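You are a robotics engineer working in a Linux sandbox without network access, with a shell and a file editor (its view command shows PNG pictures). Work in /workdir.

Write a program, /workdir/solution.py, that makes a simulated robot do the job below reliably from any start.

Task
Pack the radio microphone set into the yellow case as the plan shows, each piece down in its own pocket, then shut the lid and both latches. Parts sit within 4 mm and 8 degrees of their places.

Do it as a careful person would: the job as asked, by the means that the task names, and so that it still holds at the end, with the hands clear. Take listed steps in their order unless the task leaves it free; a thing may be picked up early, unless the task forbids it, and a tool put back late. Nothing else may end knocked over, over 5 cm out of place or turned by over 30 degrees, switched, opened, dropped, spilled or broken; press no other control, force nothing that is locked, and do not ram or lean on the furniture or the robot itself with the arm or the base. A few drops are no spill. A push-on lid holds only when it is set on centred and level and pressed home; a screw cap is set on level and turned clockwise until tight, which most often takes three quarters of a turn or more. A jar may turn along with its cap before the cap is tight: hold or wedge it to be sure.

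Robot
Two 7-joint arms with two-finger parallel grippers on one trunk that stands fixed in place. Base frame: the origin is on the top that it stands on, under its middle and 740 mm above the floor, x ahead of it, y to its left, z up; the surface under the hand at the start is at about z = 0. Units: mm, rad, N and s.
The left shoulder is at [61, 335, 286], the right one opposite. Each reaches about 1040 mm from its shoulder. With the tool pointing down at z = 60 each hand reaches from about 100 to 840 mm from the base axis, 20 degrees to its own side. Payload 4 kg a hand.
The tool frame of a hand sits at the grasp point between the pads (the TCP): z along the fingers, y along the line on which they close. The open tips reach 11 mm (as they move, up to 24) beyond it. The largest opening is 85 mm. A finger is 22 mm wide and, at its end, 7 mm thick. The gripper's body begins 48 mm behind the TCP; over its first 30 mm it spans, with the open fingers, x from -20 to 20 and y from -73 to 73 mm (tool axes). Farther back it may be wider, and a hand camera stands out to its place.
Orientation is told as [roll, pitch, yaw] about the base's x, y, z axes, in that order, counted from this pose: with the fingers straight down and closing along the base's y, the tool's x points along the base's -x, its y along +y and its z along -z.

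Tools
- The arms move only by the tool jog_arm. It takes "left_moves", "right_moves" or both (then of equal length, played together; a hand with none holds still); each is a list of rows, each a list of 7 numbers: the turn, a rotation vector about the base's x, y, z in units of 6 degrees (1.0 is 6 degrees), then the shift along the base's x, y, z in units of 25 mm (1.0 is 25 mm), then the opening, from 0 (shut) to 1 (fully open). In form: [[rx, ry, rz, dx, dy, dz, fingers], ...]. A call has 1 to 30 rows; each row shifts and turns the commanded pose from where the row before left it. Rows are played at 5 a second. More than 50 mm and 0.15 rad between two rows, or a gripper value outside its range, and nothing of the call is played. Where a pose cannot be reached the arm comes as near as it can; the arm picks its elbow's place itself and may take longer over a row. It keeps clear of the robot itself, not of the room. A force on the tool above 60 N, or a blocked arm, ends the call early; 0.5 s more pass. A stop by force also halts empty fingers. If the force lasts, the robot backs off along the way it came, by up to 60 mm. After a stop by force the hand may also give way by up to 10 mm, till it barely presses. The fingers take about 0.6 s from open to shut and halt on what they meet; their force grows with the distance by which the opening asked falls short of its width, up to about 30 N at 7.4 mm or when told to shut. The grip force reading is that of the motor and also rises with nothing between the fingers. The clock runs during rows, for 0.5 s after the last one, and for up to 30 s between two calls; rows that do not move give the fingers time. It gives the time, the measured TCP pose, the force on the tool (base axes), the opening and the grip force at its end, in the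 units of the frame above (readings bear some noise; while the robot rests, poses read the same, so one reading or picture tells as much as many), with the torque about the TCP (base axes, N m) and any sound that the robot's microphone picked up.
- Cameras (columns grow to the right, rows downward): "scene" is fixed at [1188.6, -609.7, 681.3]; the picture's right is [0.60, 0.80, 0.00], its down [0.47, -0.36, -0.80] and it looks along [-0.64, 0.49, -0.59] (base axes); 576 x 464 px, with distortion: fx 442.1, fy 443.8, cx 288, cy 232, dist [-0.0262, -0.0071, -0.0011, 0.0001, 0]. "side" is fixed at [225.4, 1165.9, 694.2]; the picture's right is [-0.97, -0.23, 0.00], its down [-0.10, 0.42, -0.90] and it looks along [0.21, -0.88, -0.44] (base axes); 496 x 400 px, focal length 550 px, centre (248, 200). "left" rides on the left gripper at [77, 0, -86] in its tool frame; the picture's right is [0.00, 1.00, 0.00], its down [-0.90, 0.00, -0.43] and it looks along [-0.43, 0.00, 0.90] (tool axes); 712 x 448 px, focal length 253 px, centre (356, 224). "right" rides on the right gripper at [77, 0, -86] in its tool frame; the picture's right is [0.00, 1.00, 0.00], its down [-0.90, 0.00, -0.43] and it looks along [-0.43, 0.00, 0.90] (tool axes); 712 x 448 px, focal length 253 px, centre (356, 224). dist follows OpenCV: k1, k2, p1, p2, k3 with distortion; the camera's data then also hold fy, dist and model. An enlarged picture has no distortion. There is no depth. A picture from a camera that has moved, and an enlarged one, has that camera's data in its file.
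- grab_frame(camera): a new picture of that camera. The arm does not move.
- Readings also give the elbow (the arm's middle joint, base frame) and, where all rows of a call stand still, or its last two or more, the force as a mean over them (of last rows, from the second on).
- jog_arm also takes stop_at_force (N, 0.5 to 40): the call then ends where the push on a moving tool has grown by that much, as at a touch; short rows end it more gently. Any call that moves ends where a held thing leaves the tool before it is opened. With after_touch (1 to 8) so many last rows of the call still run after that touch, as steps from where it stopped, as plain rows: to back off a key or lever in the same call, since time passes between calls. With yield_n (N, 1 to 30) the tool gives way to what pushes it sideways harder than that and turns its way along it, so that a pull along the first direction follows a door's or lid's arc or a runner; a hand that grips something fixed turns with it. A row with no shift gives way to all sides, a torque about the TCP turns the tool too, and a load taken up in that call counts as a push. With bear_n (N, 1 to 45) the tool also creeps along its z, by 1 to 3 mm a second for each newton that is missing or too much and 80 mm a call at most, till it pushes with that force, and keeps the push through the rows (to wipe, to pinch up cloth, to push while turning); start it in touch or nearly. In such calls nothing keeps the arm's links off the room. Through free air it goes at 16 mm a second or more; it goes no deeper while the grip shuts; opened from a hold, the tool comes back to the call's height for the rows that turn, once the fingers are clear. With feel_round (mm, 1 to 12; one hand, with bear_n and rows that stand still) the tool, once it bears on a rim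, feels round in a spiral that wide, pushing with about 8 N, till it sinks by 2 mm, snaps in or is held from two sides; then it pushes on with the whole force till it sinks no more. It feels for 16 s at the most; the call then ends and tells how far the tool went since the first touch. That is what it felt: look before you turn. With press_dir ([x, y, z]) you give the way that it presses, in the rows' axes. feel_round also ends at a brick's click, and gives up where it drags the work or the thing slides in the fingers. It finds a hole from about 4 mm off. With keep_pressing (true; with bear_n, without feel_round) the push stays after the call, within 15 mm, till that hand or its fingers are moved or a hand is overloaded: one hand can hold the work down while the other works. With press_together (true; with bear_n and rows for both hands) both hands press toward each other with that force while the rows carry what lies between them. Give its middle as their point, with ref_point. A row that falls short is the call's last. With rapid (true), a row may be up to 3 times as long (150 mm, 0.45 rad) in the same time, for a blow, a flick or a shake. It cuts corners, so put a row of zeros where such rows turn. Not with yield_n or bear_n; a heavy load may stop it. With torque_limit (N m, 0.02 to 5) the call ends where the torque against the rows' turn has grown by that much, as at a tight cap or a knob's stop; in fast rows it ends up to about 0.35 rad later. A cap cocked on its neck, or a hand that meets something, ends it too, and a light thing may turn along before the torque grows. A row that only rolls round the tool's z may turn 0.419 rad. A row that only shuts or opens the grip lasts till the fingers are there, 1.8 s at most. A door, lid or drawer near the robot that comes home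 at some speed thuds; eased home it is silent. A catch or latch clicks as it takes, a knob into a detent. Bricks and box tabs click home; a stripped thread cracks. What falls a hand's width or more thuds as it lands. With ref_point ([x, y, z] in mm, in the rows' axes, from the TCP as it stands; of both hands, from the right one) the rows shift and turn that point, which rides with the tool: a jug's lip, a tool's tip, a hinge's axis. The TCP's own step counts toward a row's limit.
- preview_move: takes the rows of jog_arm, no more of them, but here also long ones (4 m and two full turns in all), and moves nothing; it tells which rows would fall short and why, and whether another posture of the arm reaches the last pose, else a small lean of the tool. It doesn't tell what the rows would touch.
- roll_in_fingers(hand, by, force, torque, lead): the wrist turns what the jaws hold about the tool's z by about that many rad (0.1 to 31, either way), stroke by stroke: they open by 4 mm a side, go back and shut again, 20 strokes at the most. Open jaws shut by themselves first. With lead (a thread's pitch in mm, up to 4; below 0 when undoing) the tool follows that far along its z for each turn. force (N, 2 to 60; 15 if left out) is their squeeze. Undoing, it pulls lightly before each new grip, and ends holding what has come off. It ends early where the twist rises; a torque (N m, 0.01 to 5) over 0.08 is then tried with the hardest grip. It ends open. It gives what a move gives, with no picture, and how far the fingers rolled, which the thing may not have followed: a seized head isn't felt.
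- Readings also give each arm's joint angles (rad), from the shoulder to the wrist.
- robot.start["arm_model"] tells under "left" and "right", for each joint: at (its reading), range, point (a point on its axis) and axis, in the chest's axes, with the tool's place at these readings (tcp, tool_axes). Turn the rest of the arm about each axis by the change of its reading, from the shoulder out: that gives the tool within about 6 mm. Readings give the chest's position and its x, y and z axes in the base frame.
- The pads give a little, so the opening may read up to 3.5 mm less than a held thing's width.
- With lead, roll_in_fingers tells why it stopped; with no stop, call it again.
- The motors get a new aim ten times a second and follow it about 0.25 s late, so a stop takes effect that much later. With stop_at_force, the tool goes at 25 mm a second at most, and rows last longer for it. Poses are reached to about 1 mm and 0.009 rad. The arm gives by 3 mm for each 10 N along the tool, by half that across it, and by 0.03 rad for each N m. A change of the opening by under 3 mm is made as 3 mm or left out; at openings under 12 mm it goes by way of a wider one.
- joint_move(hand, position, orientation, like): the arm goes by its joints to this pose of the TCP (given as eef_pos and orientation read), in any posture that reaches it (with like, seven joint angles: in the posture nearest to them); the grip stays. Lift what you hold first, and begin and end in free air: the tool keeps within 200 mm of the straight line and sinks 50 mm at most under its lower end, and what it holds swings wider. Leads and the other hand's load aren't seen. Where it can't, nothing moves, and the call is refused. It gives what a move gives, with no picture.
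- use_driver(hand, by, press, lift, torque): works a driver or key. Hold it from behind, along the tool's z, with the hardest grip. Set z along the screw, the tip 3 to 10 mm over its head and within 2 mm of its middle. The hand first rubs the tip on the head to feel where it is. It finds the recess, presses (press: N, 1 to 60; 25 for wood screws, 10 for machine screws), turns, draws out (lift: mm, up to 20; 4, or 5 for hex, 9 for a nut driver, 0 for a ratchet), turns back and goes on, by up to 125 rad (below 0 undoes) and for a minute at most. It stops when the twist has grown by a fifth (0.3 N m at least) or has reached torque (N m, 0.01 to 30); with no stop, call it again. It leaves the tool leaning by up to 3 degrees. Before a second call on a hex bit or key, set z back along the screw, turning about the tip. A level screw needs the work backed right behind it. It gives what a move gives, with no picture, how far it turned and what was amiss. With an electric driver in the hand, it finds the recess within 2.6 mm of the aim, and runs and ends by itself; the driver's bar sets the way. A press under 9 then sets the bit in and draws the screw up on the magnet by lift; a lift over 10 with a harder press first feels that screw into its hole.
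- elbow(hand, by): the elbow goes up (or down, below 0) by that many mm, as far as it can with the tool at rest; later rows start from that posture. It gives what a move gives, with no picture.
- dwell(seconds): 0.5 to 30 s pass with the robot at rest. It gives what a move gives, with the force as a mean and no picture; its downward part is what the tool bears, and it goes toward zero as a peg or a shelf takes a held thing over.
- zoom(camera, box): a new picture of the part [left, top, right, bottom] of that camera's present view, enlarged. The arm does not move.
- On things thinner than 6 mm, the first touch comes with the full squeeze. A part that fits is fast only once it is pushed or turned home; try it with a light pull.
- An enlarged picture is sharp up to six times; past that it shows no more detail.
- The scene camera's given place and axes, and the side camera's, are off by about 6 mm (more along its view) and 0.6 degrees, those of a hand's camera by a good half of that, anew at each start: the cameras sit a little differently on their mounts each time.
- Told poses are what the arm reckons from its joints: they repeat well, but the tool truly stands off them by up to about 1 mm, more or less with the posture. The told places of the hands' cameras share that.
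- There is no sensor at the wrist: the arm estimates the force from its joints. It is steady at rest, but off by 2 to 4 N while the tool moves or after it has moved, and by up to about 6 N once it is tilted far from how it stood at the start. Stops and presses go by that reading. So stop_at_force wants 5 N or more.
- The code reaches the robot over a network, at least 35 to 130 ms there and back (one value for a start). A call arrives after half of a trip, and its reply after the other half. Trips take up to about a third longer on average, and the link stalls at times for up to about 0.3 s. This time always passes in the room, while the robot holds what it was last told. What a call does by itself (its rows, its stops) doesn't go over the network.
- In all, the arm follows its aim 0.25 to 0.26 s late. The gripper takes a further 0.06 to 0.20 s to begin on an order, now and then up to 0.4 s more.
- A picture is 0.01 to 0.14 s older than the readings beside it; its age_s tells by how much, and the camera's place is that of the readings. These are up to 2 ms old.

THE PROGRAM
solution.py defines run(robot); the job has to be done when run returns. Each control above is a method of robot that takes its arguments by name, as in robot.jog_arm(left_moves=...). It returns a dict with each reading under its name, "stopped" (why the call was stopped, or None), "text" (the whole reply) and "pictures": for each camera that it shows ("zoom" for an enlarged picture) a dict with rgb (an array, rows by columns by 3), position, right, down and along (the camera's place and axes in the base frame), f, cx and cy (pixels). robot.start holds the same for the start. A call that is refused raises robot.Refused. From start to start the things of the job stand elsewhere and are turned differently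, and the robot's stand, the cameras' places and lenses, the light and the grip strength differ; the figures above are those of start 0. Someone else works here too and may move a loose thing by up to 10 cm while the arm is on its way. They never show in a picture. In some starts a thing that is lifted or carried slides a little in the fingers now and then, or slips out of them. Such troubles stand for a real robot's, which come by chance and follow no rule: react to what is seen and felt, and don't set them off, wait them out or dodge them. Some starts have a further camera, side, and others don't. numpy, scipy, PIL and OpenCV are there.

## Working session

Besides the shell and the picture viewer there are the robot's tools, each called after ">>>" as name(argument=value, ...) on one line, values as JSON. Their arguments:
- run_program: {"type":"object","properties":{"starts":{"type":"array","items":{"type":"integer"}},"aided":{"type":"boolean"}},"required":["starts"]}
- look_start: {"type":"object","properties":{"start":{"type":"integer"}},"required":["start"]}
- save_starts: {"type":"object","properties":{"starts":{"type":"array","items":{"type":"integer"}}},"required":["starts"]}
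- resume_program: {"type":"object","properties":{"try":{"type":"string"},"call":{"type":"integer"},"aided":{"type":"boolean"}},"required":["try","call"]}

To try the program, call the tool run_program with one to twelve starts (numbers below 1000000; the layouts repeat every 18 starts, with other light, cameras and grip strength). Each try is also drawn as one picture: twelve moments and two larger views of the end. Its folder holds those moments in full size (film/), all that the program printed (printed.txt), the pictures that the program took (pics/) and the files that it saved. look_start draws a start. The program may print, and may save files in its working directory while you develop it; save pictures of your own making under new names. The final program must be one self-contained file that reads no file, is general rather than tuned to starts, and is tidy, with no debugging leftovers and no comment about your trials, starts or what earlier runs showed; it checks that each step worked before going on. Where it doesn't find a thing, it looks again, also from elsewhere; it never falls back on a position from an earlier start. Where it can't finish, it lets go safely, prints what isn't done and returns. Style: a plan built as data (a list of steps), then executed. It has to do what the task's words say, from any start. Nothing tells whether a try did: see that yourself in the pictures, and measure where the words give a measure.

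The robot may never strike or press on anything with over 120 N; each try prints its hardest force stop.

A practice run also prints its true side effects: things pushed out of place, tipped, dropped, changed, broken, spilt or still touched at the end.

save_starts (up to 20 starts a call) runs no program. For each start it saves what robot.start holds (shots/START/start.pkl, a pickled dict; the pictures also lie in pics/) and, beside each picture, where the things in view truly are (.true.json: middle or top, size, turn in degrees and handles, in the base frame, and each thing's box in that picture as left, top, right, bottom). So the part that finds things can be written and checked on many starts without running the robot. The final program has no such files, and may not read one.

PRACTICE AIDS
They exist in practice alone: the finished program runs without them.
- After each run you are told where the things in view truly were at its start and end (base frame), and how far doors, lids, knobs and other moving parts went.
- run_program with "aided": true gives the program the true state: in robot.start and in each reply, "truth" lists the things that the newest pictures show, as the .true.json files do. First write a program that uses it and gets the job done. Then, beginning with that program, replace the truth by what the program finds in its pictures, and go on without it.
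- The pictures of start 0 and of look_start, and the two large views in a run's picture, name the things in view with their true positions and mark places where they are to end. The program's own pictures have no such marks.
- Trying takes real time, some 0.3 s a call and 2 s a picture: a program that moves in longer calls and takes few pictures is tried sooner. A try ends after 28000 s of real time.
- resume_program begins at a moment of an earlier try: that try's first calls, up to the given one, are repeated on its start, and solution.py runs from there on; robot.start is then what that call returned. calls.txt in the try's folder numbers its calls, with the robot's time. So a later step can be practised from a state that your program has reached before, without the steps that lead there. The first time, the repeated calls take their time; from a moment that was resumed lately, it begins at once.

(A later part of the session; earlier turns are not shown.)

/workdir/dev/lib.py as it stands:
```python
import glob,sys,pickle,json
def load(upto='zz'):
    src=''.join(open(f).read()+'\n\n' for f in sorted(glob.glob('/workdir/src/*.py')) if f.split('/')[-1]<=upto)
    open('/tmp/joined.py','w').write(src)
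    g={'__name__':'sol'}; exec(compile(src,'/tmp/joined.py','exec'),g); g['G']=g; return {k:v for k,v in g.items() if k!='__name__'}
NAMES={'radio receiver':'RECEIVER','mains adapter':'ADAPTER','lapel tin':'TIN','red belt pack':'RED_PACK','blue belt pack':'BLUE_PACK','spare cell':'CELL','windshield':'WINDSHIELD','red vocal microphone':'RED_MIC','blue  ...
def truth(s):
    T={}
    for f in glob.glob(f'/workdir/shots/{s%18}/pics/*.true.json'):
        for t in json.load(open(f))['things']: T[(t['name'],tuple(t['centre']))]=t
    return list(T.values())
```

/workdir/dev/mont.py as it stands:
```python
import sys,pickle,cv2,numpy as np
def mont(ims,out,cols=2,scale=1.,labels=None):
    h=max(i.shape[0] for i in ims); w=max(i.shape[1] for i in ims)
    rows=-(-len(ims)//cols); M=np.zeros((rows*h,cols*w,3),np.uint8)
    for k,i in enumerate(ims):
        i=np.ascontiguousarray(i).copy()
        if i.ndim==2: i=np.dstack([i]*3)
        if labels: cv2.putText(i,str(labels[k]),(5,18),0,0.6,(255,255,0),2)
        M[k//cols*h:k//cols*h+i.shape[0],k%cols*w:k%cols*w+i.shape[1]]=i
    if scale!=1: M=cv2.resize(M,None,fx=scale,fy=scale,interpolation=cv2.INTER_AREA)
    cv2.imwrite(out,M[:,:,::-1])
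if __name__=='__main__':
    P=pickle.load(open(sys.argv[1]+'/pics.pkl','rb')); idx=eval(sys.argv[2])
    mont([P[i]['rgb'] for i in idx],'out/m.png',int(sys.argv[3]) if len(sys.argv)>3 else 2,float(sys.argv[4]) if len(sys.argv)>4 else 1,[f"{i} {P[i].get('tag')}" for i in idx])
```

```bash
cd /workdir; cat src/j_packing.py src/k_closing.py
```

```text
# ---------------------------------------------------------------- moving the pieces

FOAM_SQUEEZE = 11.0     # how far a windshield is squashed to hold it
EMPTY, SLACK = 8.0, 0.8 # fingers that stand closer than this, or squeeze less, hold nothing
HOME, SUNK = 3.5, 11.0  # a piece that stops closer than this over its seat is down, or at least past the pocket's rim
EASY_REACH = 660.0      # from a shoulder, on the level


class Mover(Workplace):
    """Takes pieces up, and sets them down in a pocket or on the table."""

    def choose(self, pieces, targets, awkward=False, suits=lambda target: True):
        """The cheapest transfer of one of the pieces that an arm can go through, with the poses that lead to it, or None."""
        options = []
        for piece, hand in itertools.product(pieces, self.hands):
            solids = self.scene.solids(piece) + self.other(hand).parked
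            options += [(cost + hand.idle, transfer, solids) for cost, transfer in transfers(hand, solids, piece, targets, awkward)]
        extra = Counter({transfer.grasp.frame: self.dice.uniform(0, 2 * self.unrest) for _, transfer, _ in options})
        for _ in range(min(len(options), 40)):
            _, transfer, solids = options.pop(np.argmin([cost + extra[t.grasp.frame] + extra[t.target.frame] for cost, t, _ in options]))
            if not suits(transfer.target):
                extra[transfer.target.frame] += 100
                continue
            ways = rehearse(transfer, solids)
            if ways and self.cleared(transfer.hand, ways[0] + ways[1]):
                return transfer, ways[0]
            extra[transfer.grasp.frame] += 2
            extra[transfer.target.frame] += 0.5
        return None

    def places(self, piece):
        """Targets on the handiest free spots of the table, at which the piece is no farther from upright than now."""
        skin, case, room = piece.skin(), self.scene.case.frame, Solids(self.scene.solids(piece)[1:])
        as_it_is = Frame((0, 0, (skin[:, 3] - skin[:, :3] @ piece.frame.axes[2]).max()), piece.frame.axes)
        ways = [(Frame.flat(0, 0, case.yaw + yaw) @ frame, turns) for yaw in np.radians(range(0, 360, 45))
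                for frame, turns in (*rests(piece.kind), (as_it_is, 3)) if turns <= piece.turns]
        outlines = np.array([frame(skin[:, :3]) for frame, _ in ways])
        spots = np.array([(a + b) / 2 for a, b in itertools.combinations_with_replacement(self.spots, 2) if np.linalg.norm(a - b) < 300])
        reaches = np.array([np.linalg.norm((spots - hand.arm.shoulder)[:, :2], axis=1) for hand in self.hands])
        merits = room.clearance(spots[:, None] + 30 * UP, 0, far=200) - 200 * (case.local(spots)[:, 1] > 100) - 200 * (reaches.min(0) < 200)
        fitting = {}
        for reach in reaches:
            chosen = []
            for index in np.argsort(1000 * (reach > EASY_REACH) - merits):
                if len(chosen) < 3 and all(np.linalg.norm(spots[index] - other) > 50 for other in chosen):
                    fitting[index] = room.clearance(outlines + spots[index], skin[:, 3]) > 10
                    chosen += [spots[index]] * int(fitting[index].any())
        return [Target(frame.shifted(spots[index]), 2.0, 20 * turns - merits[index] / 40)
                for index, fits in fitting.items() for frame, turns in itertools.compress(ways, fits)]

    def take(self, transfer, way_in):
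        """Goes over the piece, grips it and lifts it."""
        hand, piece, grasp = transfer[:3]
        hand.grip = transfer.opening
        hand.go(*way_in)
        self.review(hand, piece)
        pose = hand.near(taking(piece, grasp))
        hover = shifted(pose, HOVER * transfer.rise)
        hand.go(shifted(pose, 45 * transfer.rise))
        if hand.feel(pose) > 4:
            hand.back_off(hover)
            raise Setback(f"the fingers touched something at the {piece.kind.name}")
        soft = piece.kind is WINDSHIELD
        hand.fingers(grasp.width - FOAM_SQUEEZE if soft else 0)
        if not (hand.squeeze > SLACK if soft else -4 < hand.opening - grasp.width < 2.5):
            hand.fingers(transfer.opening)
            hand.back_off(hover)
            self.lose(piece)
            raise Setback(f"the fingers missed the {piece.kind.name}")
        hand.load, hand.grasp, hand.held = piece, grasp, grasp.frame.inverse()
        hand.go(hover, stride=20)

    def watch_load(self, hand):
        """Sees how the piece lies in the fingers, and that it is still there; gives the picture."""
        picture, piece = hand.look(), hand.load
        found = see_held(picture, piece.kind, hand.grasp.frame.inverse())
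        if found.score > LIKELY:
            hand.held = found.frame
        piece.frame = hand.tool @ hand.held
        if hand.opening < EMPTY or hand.squeeze < SLACK and found.score < SURE:
            hand.load = None
            self.lose(piece)
            raise Setback(f"the {piece.kind.name} has slipped out of the fingers")
        return picture

    def follow_case(self, hand, picture, reach=4.0):
        """Sees where the open case stands; False if the hand had to rise to find it."""
        if self.see_case(hand, picture, reach):
            return True
        self.travel(hand, np.r_[hand.aim[:2], max(hand.aim[2], 260), hand.aim[3:]])
        picture = hand.look()
        if not (self.see_case(hand, picture, 6) or self.hunt_case(hand, picture, 130, 0.8)):
            raise Setback("the case is not where it was")
        return False

    def placing(self, hand, target):
        """The pose at which a hand sets its load on a target, as it now lies in the fingers."""
        piece = hand.load
        for _, _, pose in placings(Space(hand.arm, self.solids(hand, piece)), piece.kind, hand.held.inverse(), hand.grasp.width, [target], -1):
            return hand.near(pose)
        raise Setback(f"the {piece.kind.name} has slid too far in the fingers")

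    def let_go(self, hand):
        """Opens the fingers a little and draws them up clear of the piece."""
        hand.load = None
        hand.fingers(hand.grasp.width + LET_GO)
        hand.back_off(shifted(hand.aim, HOVER * UP))

    def insert(self, hand, target, pocket):
        """Carries the piece over its pocket, lines it up by sight and lowers it till it sits."""
        case, piece = self.scene.case, hand.load
        place = case.frame.inverse() @ target.frame
        clear = (FOAM_TOP + 6 - place.origin[2] + piece.kind.size[2] / 2) * UP

        def put():
            return self.placing(hand, target._replace(frame=case.frame @ place))

        for _ in range(4):
            self.travel(hand, over(put(), piece.kind, target))
            if not self.follow_case(hand, self.watch_load(hand)):
                continue
            self.travel(hand, over(put(), piece.kind, target))
            if hand.feel(shifted(put(), clear)) > HOME:
                hand.back_off(over(put(), piece.kind, target))
                continue
            if not self.follow_case(hand, self.watch_load(hand), 2.5):
                continue
            hand.go(shifted(put(), clear), stride=10)
            home = put()
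            if hand.feel(shifted(home, -0.7 * UP)) > HOME + 0.7:
                self.watch_load(hand)
                hand.bear(10.0, feel_round=4.5)
            if hand.pose[2] - home[2] < SUNK:
                break
            hand.back_off(shifted(home, clear))
        else:
            raise Setback(f"the {piece.kind.name} does not go into the {pocket.name}")
        certain = (hand.tool @ hand.grasp.frame.inverse()).origin[2] - place.origin[2] < HOME
        piece.pocket, piece.seat = pocket, place
        self.let_go(hand)
        picture = hand.look()
        if self.follow_case(hand, picture) and not self.sits(hand, picture, piece) or not (certain or self.pat(hand, piece)):
            self.lose(piece)
            raise Setback(f"the {piece.kind.name} does not sit in the {pocket.name}")
        self.unrest = 0

    def sits(self, hand, picture, piece):
        """Whether the picture shows a piece down in its pocket."""
        place = self.scene.case.frame @ piece.seat
        found = settle([picture], piece.kind, place, self.blockers(hand, piece), (1.5, 1.5, 3, 0.03, 0.03, 0.03))
        return found.score > SURE and np.linalg.norm(found.frame.origin - place.origin) < 4

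    def pat(self, hand, piece):
        """Whether the shut fingers feel the top of the packed piece under them as low as it should be."""
        above, top = hand.aim, piece.seat.origin[2] + (MIC_RADIUS if piece.kind.form == "mic" else piece.kind.size[2] / 2)
        low = shifted(above, UP * (top - hand.tool(oblong(0, 0, tip_reach(0), 22, 14))[:, 2].min()))
        hand.fingers(0)
        short = hand.feel(low)
        hand.back_off(above)
        return short < HOME + 1

    def set_down(self, hand, target):
        """Sets the piece that a hand holds on the table; how it stands there is then seen anew."""
        piece = hand.load
        self.travel(hand, over(self.placing(hand, target), piece.kind, target))
        self.watch_load(hand)
        put = self.placing(hand, target)
        hand.go(over(put, piece.kind, target), stride=25)
        if hand.feel(shifted(put, -3 * UP)) > 22:
            hand.back_off(over(put, piece.kind, target))
            self.watch_load(hand)
            self.spots = [spot for spot in self.spots if np.linalg.norm(spot[:2] - target.frame.origin[:2]) > 30] or self.spots
            raise Setback(f"something is in the way of the {piece.kind.name}")
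        piece.frame = target.frame
        self.let_go(hand)
        self.lose(piece)

    def put_away(self, hand):
        """Sets the piece that a hand holds on the best free spot that it can get to."""
        piece = hand.load
        self.watch_load(hand)
        space = Space(hand.arm, self.solids(hand, piece))
        options = placings(space, piece.kind, hand.held.inverse(), hand.grasp.width, self.places(piece))
        options.sort(key=lambda option: option[0] + 5 * abs(option[2][4]) + self.dice.uniform(0, 2 * self.unrest)
                     + np.linalg.norm(option[2][:3] - hand.aim[:3]) / 100)
        spheres = load_spheres(piece, hand.held, hand.grasp.width)
        for _, target, put in options[:25]:
            route = space.route(hand.joints, hand.aim, over(put, piece.kind, target), spheres, loaded=True)
            if route and hand.can([*route.poses, np.r_[put[:3], route.poses[-1][3:]]]):
                return self.set_down(hand, target)
        raise Setback(f"there is no place for the {piece.kind.name}")

    def free_hands(self):
        """Has the hands set down what they hold."""
        for hand in self.hands:
            for _ in range(3):
                if hand.load:
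                    attempt(f"free the {hand.side} hand", self.put_away, hand)
            if hand.load:
                raise Setback(f"the {hand.load.kind.name} cannot be set down")

    def recover(self):
        """Frees the hands after a setback, and takes them up and out of the way."""
        self.unrest += 1
        self.free_hands()
        for hand in self.hands:
            if hand.aim[2] < 200:
                attempt("raise a hand", self.travel, hand, np.r_[hand.aim[:2], 200, hand.aim[3:]])
        self.withdraw()
# ---------------------------------------------------------------- lid and latches

TAB_WIDTH, LATCH_WIDTH = 70.0, 36.0
LID_TOP = RIM + LID_DEPTH
LID_RESTS = (LID_OPEN, *np.radians([76, 66]))   # where the lid stays by itself, its weight over or near the hinge
LATCH_RAISED = np.radians(25)
HOLD_DOWN, MOST_PUSH = 35.0, 47.0
HOLD_OPENING = 42.0
PUSH_LEANS = (0, 0.2, -0.2, 0.4, -0.4)


class Closer(Mover):
    """Works the lid and the latches."""

    def over_case(self, points, side, lean):
        """The poses at points of the case frame with the fingers closing along the hinge, leaning about their tips."""
        frame = self.scene.case.frame
        angles = lean, 0, frame.yaw + side * np.pi / 2
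        back = tip_reach(0) * (Frame.of_tool(np.r_[0, 0, 0, angles]).axes[:, 2] + UP)
        return [np.r_[frame(point) - back, angles] for point in points]

    def approaches(self, hand, points, opening, other_arm, touched, leans=(0,)):
        """Each way for a hand through some points: the poses that lead to the first, those at them all, and the joints at the end."""
        solids = self.scene.solids() + other_arm
        room = Space(hand.arm, [solid for solid in solids if solid.name != touched])
        for lean, side in itertools.product(leans, (1, -1)):
            path = np.array(self.over_case(points, side, lean))
            if Space(hand.arm, other_arm).gaps(path, hand_spheres(opening)).min() < 15 or room.arm_gaps(path)[0].min() < LINK_GAP:
                continue
            route = Space(hand.arm, solids).route(hand.joints, hand.aim, path[0], hand_spheres(max(opening, hand.opening)))
            if route:
                path[:, 5] = route.poses[-1][5]
                joints = room.trace(route.joints, path)
                if joints is not None and self.cleared(hand, [*route.poses, *path[1::len(path) // 6 + 1], path[-1]]):
                    yield route.poses, path, joints

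    def reach(self, points, opening, touched):
        """Takes whichever hand can follow some points to the first of them; gives the hand and its poses."""
        for hand in sorted(self.hands, key=lambda hand: hand.idle):
            for way_in, path, _ in self.approaches(hand, points, opening, self.other(hand).parked, touched):
                hand.grip = opening
                hand.go(*way_in)
                return hand, path
        raise Setback(f"no hand gets to the {touched}")

    def swing_lid(self, angle):
        """Pinches the lid's tab and leads the lid round to an angle, easing it home if that is 0."""
        case = self.scene.case
        points = [lid_frame(a)((0, -269.6, 26)) + 7 * UP for a in np.linspace(case.lid, angle, int(abs(angle - case.lid) / 0.06) + 2)]
        hand, (above, *arc, _) = self.reach([points[0] + 45 * UP, *points, points[-1] + 45 * UP], FULL_OPENING, "lid")
        touched = hand.feel(arc[0]) > 4
        if not touched:
            hand.fingers(TAB_WIDTH - 6)
        if touched or abs(hand.opening - TAB_WIDTH) > 3:
            hand.fingers(FULL_OPENING)
            hand.back_off(above)
            raise Setback("the fingers missed the lid's tab")
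        through = hand.play(arc[1:] if angle else arc[1:-2])
        if through and not angle:
            hand.rest()
            through = hand.feel(arc[-1], stride=2.0) < 14
        _, y, z = case.frame.local(hand.pose[:3])
        case.lid = angle if through else np.arctan2(z - RIM - 7, 125 - y) - np.arctan2(26, 269.6)
        hand.fingers(FULL_OPENING)
        hand.back_off(shifted(hand.aim, 45 * UP))
        if not through:
            raise Setback("the lid did not go all the way")

    def see_shut_case(self):
        case = self.scene.case
        points = case.frame(oblong(0, 0, LID_TOP + 8, 330, 250))
        hand, _ = self.visit(points, np.ones(4), (300, 380), 400)
        picture = hand.look()
        frames = [case.frame @ Frame.flat(0, 0, yaw) for yaw in np.radians(np.arange(-6, 7, 2))]
        frame = search([picture], shut_case_edges, frames, 24, 4)[0][1]
        frame, found = refine(picture, shut_case_edges, frame, (4, 4, 0, 0, 0, 0.03))
        if found.support < 0.5:
            raise Setback("the case does not look shut")
        case.frame = frame

    def shut_lid(self):
        if self.scene.case.lid > 0:
            self.swing_lid(0)
        self.see_shut_case()

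    def raise_latch(self, x):
        """Pinches an open latch and turns it up against the lid's rim."""
        case = self.scene.case
        points = [latch_frame(x, a)((0, -17, 54)) + 12 * UP for a in np.linspace(case.latches[x], LATCH_RAISED, 10)]
        hand, (above, *arc) = self.reach([np.r_[points[0][:2], 160], *points], LATCH_WIDTH + 20, "latch")
        hand.go(shifted(arc[0], 45 * UP))
        through = hand.feel(arc[0]) < 4
        if through:
            hand.fingers(LATCH_WIDTH - 6)
            through = abs(hand.opening - LATCH_WIDTH) < 3 and hand.play(arc[1:])
        hand.fingers(LATCH_WIDTH + 20)
        hand.back_off(np.r_[hand.aim[:2], above[2:]])
        if not through:
            self.see_shut_case()
            raise Setback("the fingers missed the latch")
        case.latches[x] = LATCH_RAISED

    def share_latch(self, x):
        """A way for one hand to bear on the lid, and one for the other to push a latch meanwhile."""
        height = LID_TOP + tip_reach(HOLD_OPENING)
        push = [(x, y, z) for y, z in ((-196, 160), (-196, 88), (-178, 88), (-165, 88))]
        for (along, back), holder in itertools.product(itertools.product((0.7 * x, 0.3 * x, -0.3 * x, -x), (40, 90, 0)), self.hands[::-1]):
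            pusher = self.other(holder)
            press = [(along, back, height + z) for z in (40, 12, -8)]
            for hold in self.approaches(holder, press, HOLD_OPENING, pusher.parked, "lid"):
                for way in self.approaches(pusher, push, 0.0, holder.arm.solids(hold[2], HOLD_OPENING), "latch", PUSH_LEANS):
                    return holder, hold, pusher, way
        raise Setback("the hands do not both get to the case")

    def push_home(self, pusher, touch):
        """Pushes a latch in small steps till it clicks; False if the force grows too much first."""
        unloaded, inward = pusher.force, self.scene.case.frame.axes[:, 1]
        pusher.play(eased(pusher.aim, touch, 8))
        for _ in range(16):
            if "click" in pusher.heard or (unloaded - pusher.force) @ inward > MOST_PUSH:
                break
            pusher.play(np.linspace(pusher.aim, shifted(pusher.aim, 3 * inward), 3)[1:])
        return "click" in pusher.heard

    def press_latch(self, x):
        """One hand bears on the lid so that the case stays put; the other presses a raised latch till it clicks."""
        self.withdraw()
        holder, (holder_in, (clear, low, deep), _), pusher, (pusher_in, (above, back, touch, _), _) = self.share_latch(x)
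        holder.grip, pusher.grip = HOLD_OPENING, 0.0
        holder.go(*holder_in)
        holder.go(low, stride=15)
        pusher.go(*pusher_in)
        pusher.go(back, stride=25)
        clicked = False
        if 2 < holder.feel(deep) < 14:
            holder.bear(HOLD_DOWN, keep_pressing=True)
            clicked = self.push_home(pusher, touch)
        pusher.back_off(back)
        holder.back_off(clear)
        pusher.go(above, stride=25)
        self.park(pusher)
        if not clicked:
            self.see_shut_case()
            raise Setback("the latch did not click")
        self.scene.case.latches[x] = 0.0
```

```bash
cd /workdir; cat src/l_job.py src/z_plan.py; cat dev/build.py dev/debug.py dev/watches.py
```

```text
# ---------------------------------------------------------------- the job

class Job(Closer):
    """Decides how each pocket gets its piece."""

    def pack_directly(self, pieces, pocket, either_way=False):
        """Moves one of the pieces straight into the pocket; False if no hand can."""
        chosen = self.choose(pieces, seats(self.scene.case.frame, pocket, either_way))
        if chosen:
            self.take(*chosen)
            self.insert(chosen[0].hand, chosen[0].target, pocket)
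        return bool(chosen)

    def restage(self, piece, awkward=False, lid=LID_OPEN, either_way=False):
        """Moves a piece to a free spot from which it can go on, with the lid at an angle meanwhile; False if no hand can."""
        case, solids = self.scene.case, self.scene.solids(piece)
        homes = [target for pocket in self.empty_pockets() if self.wanted[pocket] is piece.kind
                 for target in seats(case.frame, pocket, either_way)]

        def leads_on(target):
            moved = Piece(piece.kind, target.frame)
            onward = [place for place in self.places(moved) if Piece(piece.kind, place.frame).turns < moved.turns] if moved.turns else homes
            return any(transfers(hand, solids + self.other(hand).parked, moved, onward) for hand in self.hands)

        def best():
            places = self.places(piece)
            return self.choose([piece], places, awkward, leads_on) or piece.turns > 2 and self.choose([piece], places)

        if lid != LID_OPEN:
            self.withdraw()
            case.lid = lid
            helps = best()
            case.lid = LID_OPEN
            if not helps:
                return False
            self.swing_lid(lid)
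            self.withdraw()
        chosen = best()
        if chosen:
            self.take(*chosen)
            self.set_down(chosen[0].hand, chosen[0].target)
        elif lid != LID_OPEN:
            self.swing_lid(LID_OPEN)
        return bool(chosen)

    def make_room(self, piece):
        """Moves away a piece that keeps the fingers from a fallen one; False if there is none that a hand can take."""
        skin = piece.frame(piece.skin()[:, :3])[None]
        gaps = {other: Solids(other.solids()).clearance(skin, 3.0)[0] for other in self.scene.pieces if other is not piece}
        for other in sorted((other for other in gaps if gaps[other] < 35), key=lambda other: gaps[other] + 40 * (other.kind.form == "mic")):
            pocket, other.pocket = other.pocket, None
            if self.restage(other):
                return True
            other.pocket = pocket
        return False

    def get_ready(self):
        """Sees to it that the hands are free, the arms in a good posture, the lid wide open and all pieces known."""
        self.free_hands()
        for hand in self.hands:
            if abs(hand.joints[2]) > 0.9:
                self.park(hand)
        if self.scene.case.lid != LID_OPEN:
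            self.swing_lid(LID_OPEN)
        self.survey()

    def pack(self, pocket, patient):
        """Fills a pocket; unless patient, it leaves it for later where the piece cannot go straight in."""
        case = self.scene.case
        for _ in range(10):
            self.get_ready()
            if pocket not in self.empty_pockets():
                return
            strays = [piece for piece in self.loose() if case.holds(piece.frame(piece.skin()[:, :3])).any()]
            if strays:
                if any(map(self.restage, strays)) or any(map(self.make_room, strays)):
                    continue
                raise Setback(f"no hand has room to take the fallen {strays[0].kind.name} out of the case")
            pieces = [piece for piece in self.loose() if piece.kind is self.wanted[pocket]]
            worst = max(pieces, key=lambda piece: piece.turns)
            if worst.turns and (self.restage(worst) or patient and self.make_room(worst)):
                continue
            upright = [piece for piece in pieces if not piece.turns]
            if self.pack_directly(upright, pocket) or not patient:
                return
            if not (not worst.turns and self.restage(worst)
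                    or self.pack_directly(upright, pocket, either_way=True)
                    or any(self.restage(worst, awkward, lid, either_way=True) for awkward in (False, True) for lid in LID_RESTS)):
                break
        raise Setback(f"no hand has room to move the {self.wanted[pocket].name}")

    def check_pockets(self):
        """Sees each piece in its pocket once more, and packs anew any that is out of place."""
        for pocket in self.empty_pockets():
            self.pack(pocket, True)
        if self.empty_pockets():
            raise Setback("a pocket is empty")
        unseen = self.packed()
        for _ in range(3):
            points = np.array([self.scene.case.frame(piece.seat((0, 0, piece.kind.size[2] / 2 + 3))) for piece in unseen])
            hand, _ = self.visit(points, np.ones(len(points)), (200, 300), 300)
            picture = hand.look(points.mean(0), 170)
            if self.follow_case(hand, picture):
                unseen = [piece for piece in unseen if not self.sits(hand, picture, piece)]
            if not unseen:
                return
        for piece in unseen:
            self.lose(piece)
        raise Setback("out of place: " + ", ".join(piece.kind.name for piece in unseen))

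    def give_up(self):
        """Lets go safely of whatever the hands hold, and takes them clear."""
        for hand in self.hands:
            if hand.load:
                hand.feel(np.r_[hand.aim[:2], 20, hand.aim[3:]])
                attempt("let go", self.let_go, hand)
        attempt("take the hands clear", self.withdraw)
# ---------------------------------------------------------------- the plan

Step = namedtuple("Step", "name action arguments tries needed", defaults=((), 4, True))


def make_plan(job):
    latches = (("left", -100.0), ("right", 100.0))
    return [
        Step("raise the hands", job.raise_hands),
        Step("find the case", job.find_case),
        Step("calibrate the hand cameras", job.calibrate_cameras),
        Step("read the plan", job.read_plan),
        Step("find the pieces", job.survey),
        *(Step(f"fill the {pocket.name} if that is easy", job.pack, (pocket, False), needed=False) for pocket in POCKETS),
        *(Step(f"fill the {pocket.name}", job.pack, (pocket, True), 6) for pocket in POCKETS),
        Step("check the pockets", job.check_pockets, tries=6),
        Step("shut the lid", job.shut_lid),
        *(Step(f"raise the {name} latch", job.raise_latch, (x,)) for name, x in latches),
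        *(Step(f"press the {name} latch home", job.press_latch, (x,)) for name, x in latches),
        Step("take the hands clear", job.withdraw),
    ]


def carry_out(job, step):
    """Tries a step till it goes through, recovering after each setback; False if it never does."""
    for _ in range(step.tries):
        if attempt(step.name, step.action, *step.arguments):
            return True
        attempt("recover", job.recover)
    return False


def run(robot):
    job = Job(robot)
    plan = make_plan(job)
    for index, step in enumerate(plan):
        if not carry_out(job, step) and step.needed:
            job.give_up()
            print("Not done:", ", ".join(later.name for later in plan[index:]))
            return
    print("The set is packed, and the lid and both latches are shut.")
import glob,sys
src='\n\n'.join(open(f).read().rstrip('\n')+'\n' for f in sorted(glob.glob('/workdir/src/*.py')))
src=src.replace("import Rotation\n\n\n#","import Rotation\n\n#")
for extra in sys.argv[1:]: src+='\n\n'+open('/workdir/dev/'+extra+'.py').read()
compile(src,'solution.py','exec'); open('/workdir/solution.py','w').write(src); print(len(src.splitlines()),'lines')
# ================= development wrapper
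import pickle as _pk, time as _time, traceback as _tb, functools as _ft
_N={'radio receiver':RECEIVER,'mains adapter':ADAPTER,'lapel tin':TIN,'red belt pack':RED_PACK,'blue belt pack':BLUE_PACK,'spare cell':CELL,'windshield':WINDSHIELD,'red vocal microphone':RED_MIC,'blue vocal microphone':BLUE_MIC}
class _D: last=None; text=''; reply={}; cmd={}; pics=[]; truth=[]; t=0; calls=0; job=None; stack=[]
_LOG=open('log.txt','w'); _MV=open('moves.txt','w')
def _log(*a): print(f'[{_D.calls} {_D.t:.0f}s]',*a,flush=True,file=_LOG)
class _R:
    def __init__(s,r): s.r=r; s.start=r.start; s.Refused=r.Refused; _D.truth=r.start.get('truth') or []
    def __getattr__(s,n):
        f=getattr(s.r,n)
        def g(**k):
            try: d=f(**k)
            except s.r.Refused as e: _log('REFUSED',n,e); raise
            _D.text=d.get('text','').replace('\n',' '); _D.reply=d
            _D.calls+=1; _D.t=d.get('time_s',_D.t)
            if d.get('truth') and n in('grab_frame','zoom'): _D.truth=d['truth']
            if d.get('stopped') and 'as much as was asked' not in d['stopped']: _log('  STOP',n,d['stopped'][:200])
            if d.get('heard'): _log('  HEARD',d['heard'])
            for sd in('left','right'):
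                if sd+'_eef_pos' not in d: continue
                rows=k.get(sd+'_moves'); m=np.array(d[sd+'_eef_pos'])
                if rows is not None and sd in _D.cmd: _D.cmd[sd]=_D.cmd[sd]+25*np.array(rows)[:,3:6].sum(0)
                if rows is not None or k.get('hand')==sd: print(_D.calls,f'{_D.t:.1f}',n,sd,len(rows or []),'pos',m,'err',(m-_D.cmd.get(sd,m)).round(1),'open',d[sd+'_opening'],'F',d[sd+'_contact_force'],{a:b for a,b in k.items() if 'moves' not in a and n=='jog_arm'},d.get('stopped'),_D.stack[-1:],file=_MV,flush=True)
                if sd not in _D.cmd or (d.get('stopped') and rows is not None) or k.get('hand')==sd: _D.cmd[sd]=m
            return d
        return g
_look=Hand.look
def _look2(self,*a,**k):
    p=_look(self,*a,**k)
    _D.pics.append(dict(jpg=cv2.imencode('.png',p.rgb)[1],position=p.told.origin,right=p.told.axes[:,0],down=p.told.axes[:,1],along=p.told.axes[:,2],f=p.focal[0],cx=p.centre[0]+.5,cy=p.centre[1]+.5,tcp=p.tool.origin,R=p.tool.axes,opening=p.opening,cam=self.side,truth=_D.truth,tag=_D.stack[-1] if _D.stack else '',call=_D.calls,mount=(self.mount.origin,self.mount.axes),state=_state()))
    p.index=len(_D.pics)-1
    return p
Hand.look=_look2
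def _state():
    j=_D.job
    if not j: return None
    s=j.scene; F=lambda f: None if f is None else (f.origin,f.axes)
    return dict(case=F(s.case and s.case.frame),lid=s.case and s.case.lid,board=F(s.board),pieces=[(p.kind.name,F(p.frame),POCKETS.index(p.pocket) if p.pocket else None,F(p.seat)) for p in s.pieces],mounts=[F(h.mount) for h in j.hands],joints=[h.joints for h in j.hands],aims=[h.aim for h in j.hands],spots=list(j.spots))
def _vs(kind,frame):
    c=[t for t in _D.truth if _N.get(t['name']) is kind]
    if not c or frame is None: return ''
    t=min(c,key=lambda t:np.linalg.norm(frame.origin-t['centre']))
    return f"err {(frame.origin-t['centre']).round(1)} {np.degrees(wrap(frame.yaw-np.radians(t['yaw']))):.1f} tilt {t.get('tilt')}"
def _case(f):
    t=[t for t in _D.truth if t['name']=='yellow case']
    return f"case {f.origin[:2].round(1)} {np.degrees(f.yaw):.2f}"+(f" err {(f.origin-t[0]['centre'])[:2].round(1)} {np.degrees(wrap(f.yaw-np.radians(t[0]['yaw']))):.1f}" if t else '')
def _watch(owner,name,show=None,quiet=False):
    get=(lambda:owner[name]) if isinstance(owner,dict) else (lambda:getattr(owner,name))
    try: f=get()
    except (KeyError,AttributeError): return
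    def g(*a,**k):
        if a and isinstance(a[0],Workplace): _D.job=a[0]
        _D.stack.append(name); t0=_time.process_time()
        try: r=f(*a,**k)
        except Setback as e:
            if not getattr(e,'told',0): _log(name,'SETBACK',e); e.told=1
            raise
        finally: _D.stack.pop()
        m=show(r,*a,**k) if show else ''
        if m is not None and not quiet: _log(name,m,f'cpu {_time.process_time()-t0:.1f}' if _time.process_time()-t0>1.5 else '')
        return r
    owner.__setitem__(name,g) if isinstance(owner,dict) else setattr(owner,name,g)
_G=globals()
exec(open('/workdir/dev/watches.py').read())
_run=run
def run(robot):
    try:
        if 'arm_model' in robot.start: _pk.dump(robot.start,open('start.pkl','wb'))
        _run(_R(robot))
    except Exception: print(_tb.format_exc())
    finally: _pk.dump(_D.pics,open('pics.pkl','wb')); _log('END cpu',round(_time.process_time()),'pics',len(_D.pics))

def _restore(robot,run,index):
    import os
    d=_pk.load(open(f'/workdir/runs/{run}/pics.pkl','rb'))[index]; st=d['state']
    p=f'/workdir/runs/{run}/start.pkl'; robot.start=_pk.load(open(p if os.path.exists(p) else f"/workdir/shots/{run.split('start')[1]}/start.pkl",'rb')); _pk.dump(robot.start,open('start.pkl','wb'))
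    j=Job(robot); _D.job=j; r=robot.dwell(seconds=.5); _D.calls=d['call']+1; s=j.scene
    s.case=Case(Frame(*st['case'])); s.case.lid=st['lid']; s.board=Frame(*st['board'])
    for n,f,pk,se in st['pieces']:
        p=Piece(next(k for k in THE_SET if k.name==n),Frame(*f)); s.pieces.append(p)
        if pk is not None: p.pocket=POCKETS[pk]; p.seat=Frame(*se)
    j.spots=[np.array(t['centre'])*(1,1,0) for t in robot.start.get('truth') or [] if t['name'] in _N] if 'spots' not in st else st['spots']
    for h,m,a in zip(j.hands,st['mounts'],st['aims']): h.mount=Frame(*m); h.aim=a; h.read(r); h.aim=h.pose; h.grip=h.opening if h.opening<84 else 85.
    return j
_watch(Workplace,'raise_hands',lambda r,s:[h.joints.round(1).tolist() for h in s.hands])
_watch(Workplace,'find_case',lambda r,s:_case(s.scene.case.frame))
_watch(Workplace,'calibrate_cameras',lambda r,s:_case(s.scene.case.frame)+str([(h.mount.origin.round(1).tolist(),np.degrees(Rotation.from_matrix(h.mount.axes).as_rotvec()).round(2).tolist()) for h in s.hands]))
_watch(_G,'calibrate',lambda r,*a:f'support {r[2].support:.2f} {r[2].count}')
_watch(Workplace,'read_plan',lambda r,s:f'{s.scene.board.origin.round()} {np.degrees(s.scene.board.yaw):.1f} '+str([(t['centre'],t['yaw']) for t in _D.truth if 'plan' in t['name']])+str(all(k is p.kinds[0] for p,k in s.wanted.items())))
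_watch(Workplace,'visit',lambda r,s,*a,**k:f'{r[0].side} {r[0].aim[:3].round()} {np.degrees(r[0].aim[4:]).round()} share {r[1].mean():.2f}')
for _n in('survey','notice','identify','look_round','notice_fallen','review'): _watch(Workplace,_n,quiet=True)
_watch(_G,'match',lambda r,p,k,*a,**kw:f'  #{getattr(p,"index","")} {k.name} {r.score:.2f} {r.frame.origin.round() if r.frame else None} {_vs(k,r.frame)}' if _D.stack[-1]!='notice' else None)
_watch(_G,'match_fallen',lambda r,p,k,near,*a:f'  FALLEN #{[q.index for q in p]} {k.name} near {near.round()} {r.score:.2f} shown {r.shown:.2f} {r.frame and r.frame.origin.round()} up {r.frame and r.frame.axes[2].round(2)} {_vs(k,r.frame)}')
_watch(Workplace,'inspect',lambda r,s,k,p:(lambda q:f'  FALLEN -> {q.kind.name} turns {q.turns} pocket {q.pocket and q.pocket.name} lean {np.degrees(np.arccos(min(1,q.frame.axes[2,2]))):.0f} {_vs(q.kind,q.frame)}')(s.scene.pieces[-1]))
def _inv(r,p,k,h):
    d=r.frame@h.inverse()
    return f'  #{p.index} {k.name} {r.score:.2f} shown {r.shown:.2f} moved {(r.frame.origin-h.origin).round(1)} {np.degrees(Rotation.from_matrix(d.axes).as_rotvec()).round(1)} {_vs(k,p.tool@r.frame)} sq {max(h.squeeze if h.load else 0 for h in _D.job.hands)}'
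_watch(_G,'see_held',_inv)
_watch(Mover,'choose',lambda r,*a,**k:r and f'{r[0].piece.kind.name} {r[0].hand.side} {r[1][-1][:3].round()} {np.degrees(r[1][-1][3:]).round()} w{r[0].grasp.width} twist {r[0].grasp.twist:.1f} tcost {r[0].target.cost:.0f} legs {len(r[1])}' or 'NONE')
for _n in('take','insert','put_away','watch_load'): _watch(Mover,_n,quiet=True)
def _keep(r,*a,**k): _D.last=r
_watch(_G,'refine',_keep); _watch(_G,'settle',_keep)
_watch(Workplace,'see_case',lambda r,s,h,p,*a:f'  #{p.index} {r} {_D.last[1].support:.2f}/{_D.last[1].count} '+_case(s.scene.case.frame))
_watch(Workplace,'hunt_case')
_watch(Workplace,'swing_out')
_watch(Mover,'sits',lambda r,s,h,p,pc:f'  #{p.index} {r} {pc.kind.name} {_D.last.score:.2f} shown {_D.last.shown:.2f} {(s.scene.case.frame@pc.seat).local(_D.last.frame.origin).round(1)} seat-'+_vs(pc.kind,s.scene.case.frame@pc.seat))
_watch(Workplace,'track',lambda r,s,h,p,q:f'  #{p.index} {q.kind.name} {"GONE" if r is None else round(r,1)} {_D.last.score:.2f} shown {_D.last.shown:.2f} {_vs(q.kind,q.frame)}' if r is None or r>4 or np.linalg.norm(q.frame.origin[:2]-h.aim[:2])<45 else None)
_watch(Hand,'feel',lambda r,h,p,*a,**k:f'  short {r:.1f} {(h.pose-p)[:3].round(1)} F {h.force}')
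_watch(Hand,'bear',lambda r,h,*a,**k:f'  BEAR {h.pose[:3].round(1)} F {h.force} {_D.text.split("first touch")[-1][:24] if "feel_round" in k else ""}')
_watch(Hand,'can',lambda r,h,p:None if r else f'  CANNOT {h.side} {_D.text[:250]}')
_watch(Hand,'fingers',lambda r,h,o:f'  {o:.0f} -> {h.opening} {_D.reply.get(h.side+"_gripper_force")}' if o<h.opening-1.5 or o<42 else None)
for _n in('swing_lid','raise_latch','press_latch','recover'): _watch(Closer,_n)
_watch(Job,'check_pockets'); _watch(Job,'make_room',lambda r,*a:r)
_watch(Job,'restage',lambda r,s,p,*a,**k:f'stage {r} {p.kind.name}')
_watch(Mover,'set_down',lambda r,s,h,t:f'stage at {t.frame.origin.round()} up {t.frame.axes[2].round(1)}')
_watch(Job,'pack',quiet=True); _watch(Mover,'pat',lambda r,s,h,p:f'PAT {r} {p.kind.name}')
_watch(Closer,'see_shut_case',lambda r,s,*a:f'{_D.last[1].support:.2f} '+_case(s.scene.case.frame))
_watch(_G,'read_label',lambda r,*a:f'  {np.round(r,2)}' if _D.stack[-1]=='identify' else None)
```

```bash
cd /workdir; ls runs/022_start45; tail -40 runs/022_start45/log.txt; cat dev/vis.py dev/show3.py dev/p1.py dev/sub.py
```

```text
calls.txt
film
film.png
log.txt
moves.txt
pics
pics.pkl
printed.txt
solution.py
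start.pkl
[465 703s] sits   #69 True spare cell 0.81 shown 0.70 [ 0.3  0.4 -1.7] seat-err [2.8 1.5 0. ] -0.3 tilt 0 
[465 703s] sits   #69 True windshield 0.80 shown 0.61 [ 0.4 -0.  -0.2] seat-err [2.6 2.8 0. ] -79.3 tilt 0 
[465 703s] sits   #69 True lapel tin 0.76 shown 0.75 [ 0.4  0.7 -2.1] seat-err [2.6 1.6 0. ] -0.3 tilt 0 
[465 703s] sits   #69 True mains adapter 0.89 shown 1.00 [ 0.3 -0.5  1.2] seat-err [ 2.5  0.7 -0. ] -0.3 tilt 0 
[465 703s] sits   #69 True receiver 0.71 shown 0.81 [1.9 0.5 0.5] seat-err [4.2 1.1 0. ] -0.3 tilt 0 
[465 703s] sits   #69 True red microphone 0.84 shown 0.99 [ 0.  -0.3 -0.3] seat-err [ 2.4  1.6 -0.5] 0.7 tilt 15 
[465 703s] sits   #69 True blue belt pack 0.91 shown 0.75 [-0.  -0.4 -0.8] seat-err [2.1 1.7 0. ] -0.3 tilt 0 
[465 703s] sits   #69 True spare cell 0.86 shown 0.77 [-0.3 -0.2 -0.5] seat-err [ 1.8  1.9 -0. ] -0.3 tilt 0 
[465 703s] sits   #69 True windshield 0.76 shown 0.61 [ 0.4 -0.3  0.5] seat-err [2.8 0.6 0. ] -43.3 tilt 0 
[465 703s] check_pockets  
[471 716s] feel   short 0.4 [-0.1  0.  -0.4] F [0.2 1.8 1.3] 
[473 718s] fingers   64 -> 69.9 24.7 
[476 728s] feel   short 9.3 [-4.1 -4.9  6.7] F [-4.9  0.2 -0.3] 
[480 733s] swing_lid  
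[483 736s] visit right [ 526. -106.  314.] [ 10. 244.] share 0.80 
[484 736s] see_shut_case 0.69 case [432.1 -85.1] 137.74 err [7.1 5.9] -0.3 
[491 745s] feel   short 1.1 [0.7 0.7 0. ] F [0.4 2.2 1.2] 
[493 747s] fingers   30 -> 35.5 24.2 
[498 755s] raise_latch  
[505 764s] feel   short 0.1 [-0.   0.1  0. ] F [-0.8 -0.5  1.8] 
[507 766s] fingers   30 -> 35.5 22.7 
[512 774s] raise_latch  
[527 803s] feel   short 8.4 [-0.  -0.2  8.4] F [-1.7  2.4  2.3] 
[528 804s] bear   BEAR [ 456.8 -161.8  132.7] F [-9.6 -2.6 35.6]  
[541 817s]   HEARD click
[544 820s]   STOP jog_arm stopped in row 3 (right hand): the held thing left the tool; the commanded pose is now the measured one
[552 833s] press_latch  
[566 856s] feel   short 8.3 [-1.   0.   8.3] F [-1.4  0.3  3.2] 
[567 858s] bear   BEAR [352.6 -66.5 132.8] F [-9.2 -3.8 33.9]  
[587 878s]   STOP jog_arm stopped in row 3 (right hand): the held thing left the tool; the commanded pose is now the measured one
[599 898s] visit right [349. -68. 374.] [ 8. 74.] share 0.86 
[600 898s] see_shut_case 1.00 case [426.9 -89.5] 137.73 err [1.9 1.5] -0.3 
[600 898s] press_latch SETBACK the latch did not click
[604 909s] recover  
[615 926s] feel   short 8.3 [0.1 0.1 8.3] F [-1.3  1.9  1.5] 
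[616 928s] bear   BEAR [348.  -71.5 132.7] F [-7.  -4.  36.3]  
[632 943s]   HEARD click
[635 947s]   STOP jog_arm stopped in row 2 (right hand): the held thing left the tool; the commanded pose is now the measured one
[643 958s] press_latch  
[646 964s] END cpu 38 pics 72
import sys; sys.path.insert(0,'/workdir/dev')
from lib import *
import time
globals().update(load())
from mont import mont
def pic(p,mount=None):
    return Picture(p,mount,Frame(p['tcp'],p['R']) if 'tcp' in p else None,p.get('opening'))
def overlay(P,edges,frame,blockers=None,im=None,reach=1.0):
    im=P.rgb.copy() if im is None else im; loc=P.camera.inverse()@frame
    for e,pts,px,n in traced(P,edges(loc.inverse().origin),loc,blockers):
        w=max(reach*P.focal[0]/np.median(loc(pts)[:,2]),2.5); o,c=edge_offsets(P,e,px,n,w)
        for u,oo,cc in zip(px,o,c): cv2.circle(im,tuple(np.round(u*16).astype(int)),20,(0,255,0) if cc>.2 and abs(oo)<max(.6*w,1.8) else (255,0,255),-1,cv2.LINE_AA,4)
    return im
def pics(run):
    import glob
    D=pickle.load(open(glob.glob(f'/workdir/runs/{run}')[0]+'/pics.pkl','rb'))
    for d in D: d['rgb']=cv2.imdecode(d['jpg'],1)
    return D
def mpic(d): return pic(d,Frame(*d['mount']))
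# show3.py RUN:idx,idx RUN:idx ... ; full pictures
from vis import *
ims=[];names=[]
for a in sys.argv[1:]:
    r,ix=a.split(':'); D=pics(r)
    for i in eval('['+ix+']'): ims.append(D[i]['rgb']); names.append(f"{r[-2:]} #{i} {D[i]['tag']}")
mont(ims,'/workdir/out/m.png',2,1,names)
from vis import *
import types
ims=[];names=[]
def restore(j,d):
    st=d['state']; s=j.scene; s.pieces=[]; s.case=Case(Frame(*st['case'])); s.board=Frame(*st['board']); s.case.lid=st['lid']
    for n,f,pk,se in st['pieces']:
        p=Piece(next(k for k in THE_SET if k.name==n),Frame(*f)); s.pieces.append(p)
        if pk is not None: p.pocket=POCKETS[pk]; p.seat=Frame(*se)
    for h,q,m,a in zip(j.hands,st['joints'],st['mounts'],st['aims']): h.joints=q; h.mount=Frame(*m); h.aim=h.pose=a
    j.spots=st.get('spots',[])
    return j.hands[d['cam']=='right']
def job(run): return Job(types.SimpleNamespace(start=pickle.load(open(f'/workdir/runs/{run}/start.pkl','rb'))))
if __name__=='__main__':
  for run in sys.argv[1:]:
    D=pics(run); j=job(run)
    for i,d in enumerate(D):
        if d['tag']!='survey' or len(d['state']['pieces'])<9 or i<30: continue
        h=restore(j,d); P=mpic(d)
        for kind in set(j.missing()):
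            if kind.tint not in('pale','gold'): continue
            T=[t for t in d['truth'] if globals().get(NAMES.get(t['name'],'')) is kind]
            alike = [solid for piece in j.scene.pieces if kind.tint in ("pale", piece.kind.tint) for solid in piece.solids()]
            if kind is TIN: alike += [solid for solid in j.scene.case.solids() if solid.name != "foam"]
            pts=hints(P,kind.tint,alike+board_solids(j.scene.board)); im=P.rgb.copy()
            for k,q in enumerate(pts): u=P.project(q).astype(int); cv2.putText(im,str(k),tuple(u),0,.8,(255,0,255),2); cv2.circle(im,tuple(u),3,(255,0,255),-1)
            for t in T: cv2.circle(im,tuple(P.project(np.array(t['centre'])).astype(int)),9,(0,255,0),2)
            ims.append(im); names.append(f'{run[-2:]} {i} {kind.name}')
    del D
  print(len(ims)); mont(ims[:12],'/workdir/out/m.png',3,.75,names[:12])
def sub(path,*pairs):
    path='/workdir/'+path; s=open(path).read()
    for a,b in pairs:
        assert a in s,(path,a); s=s.replace(a,b)
    open(path,'w').write(s)
def cut(path,a,b,new):
    path='/workdir/'+path; s=open(path).read(); i=s.index(a); j=s.index(b,i) if b else len(s)
    open(path,'w').write(s[:i]+new+s[j:])
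```

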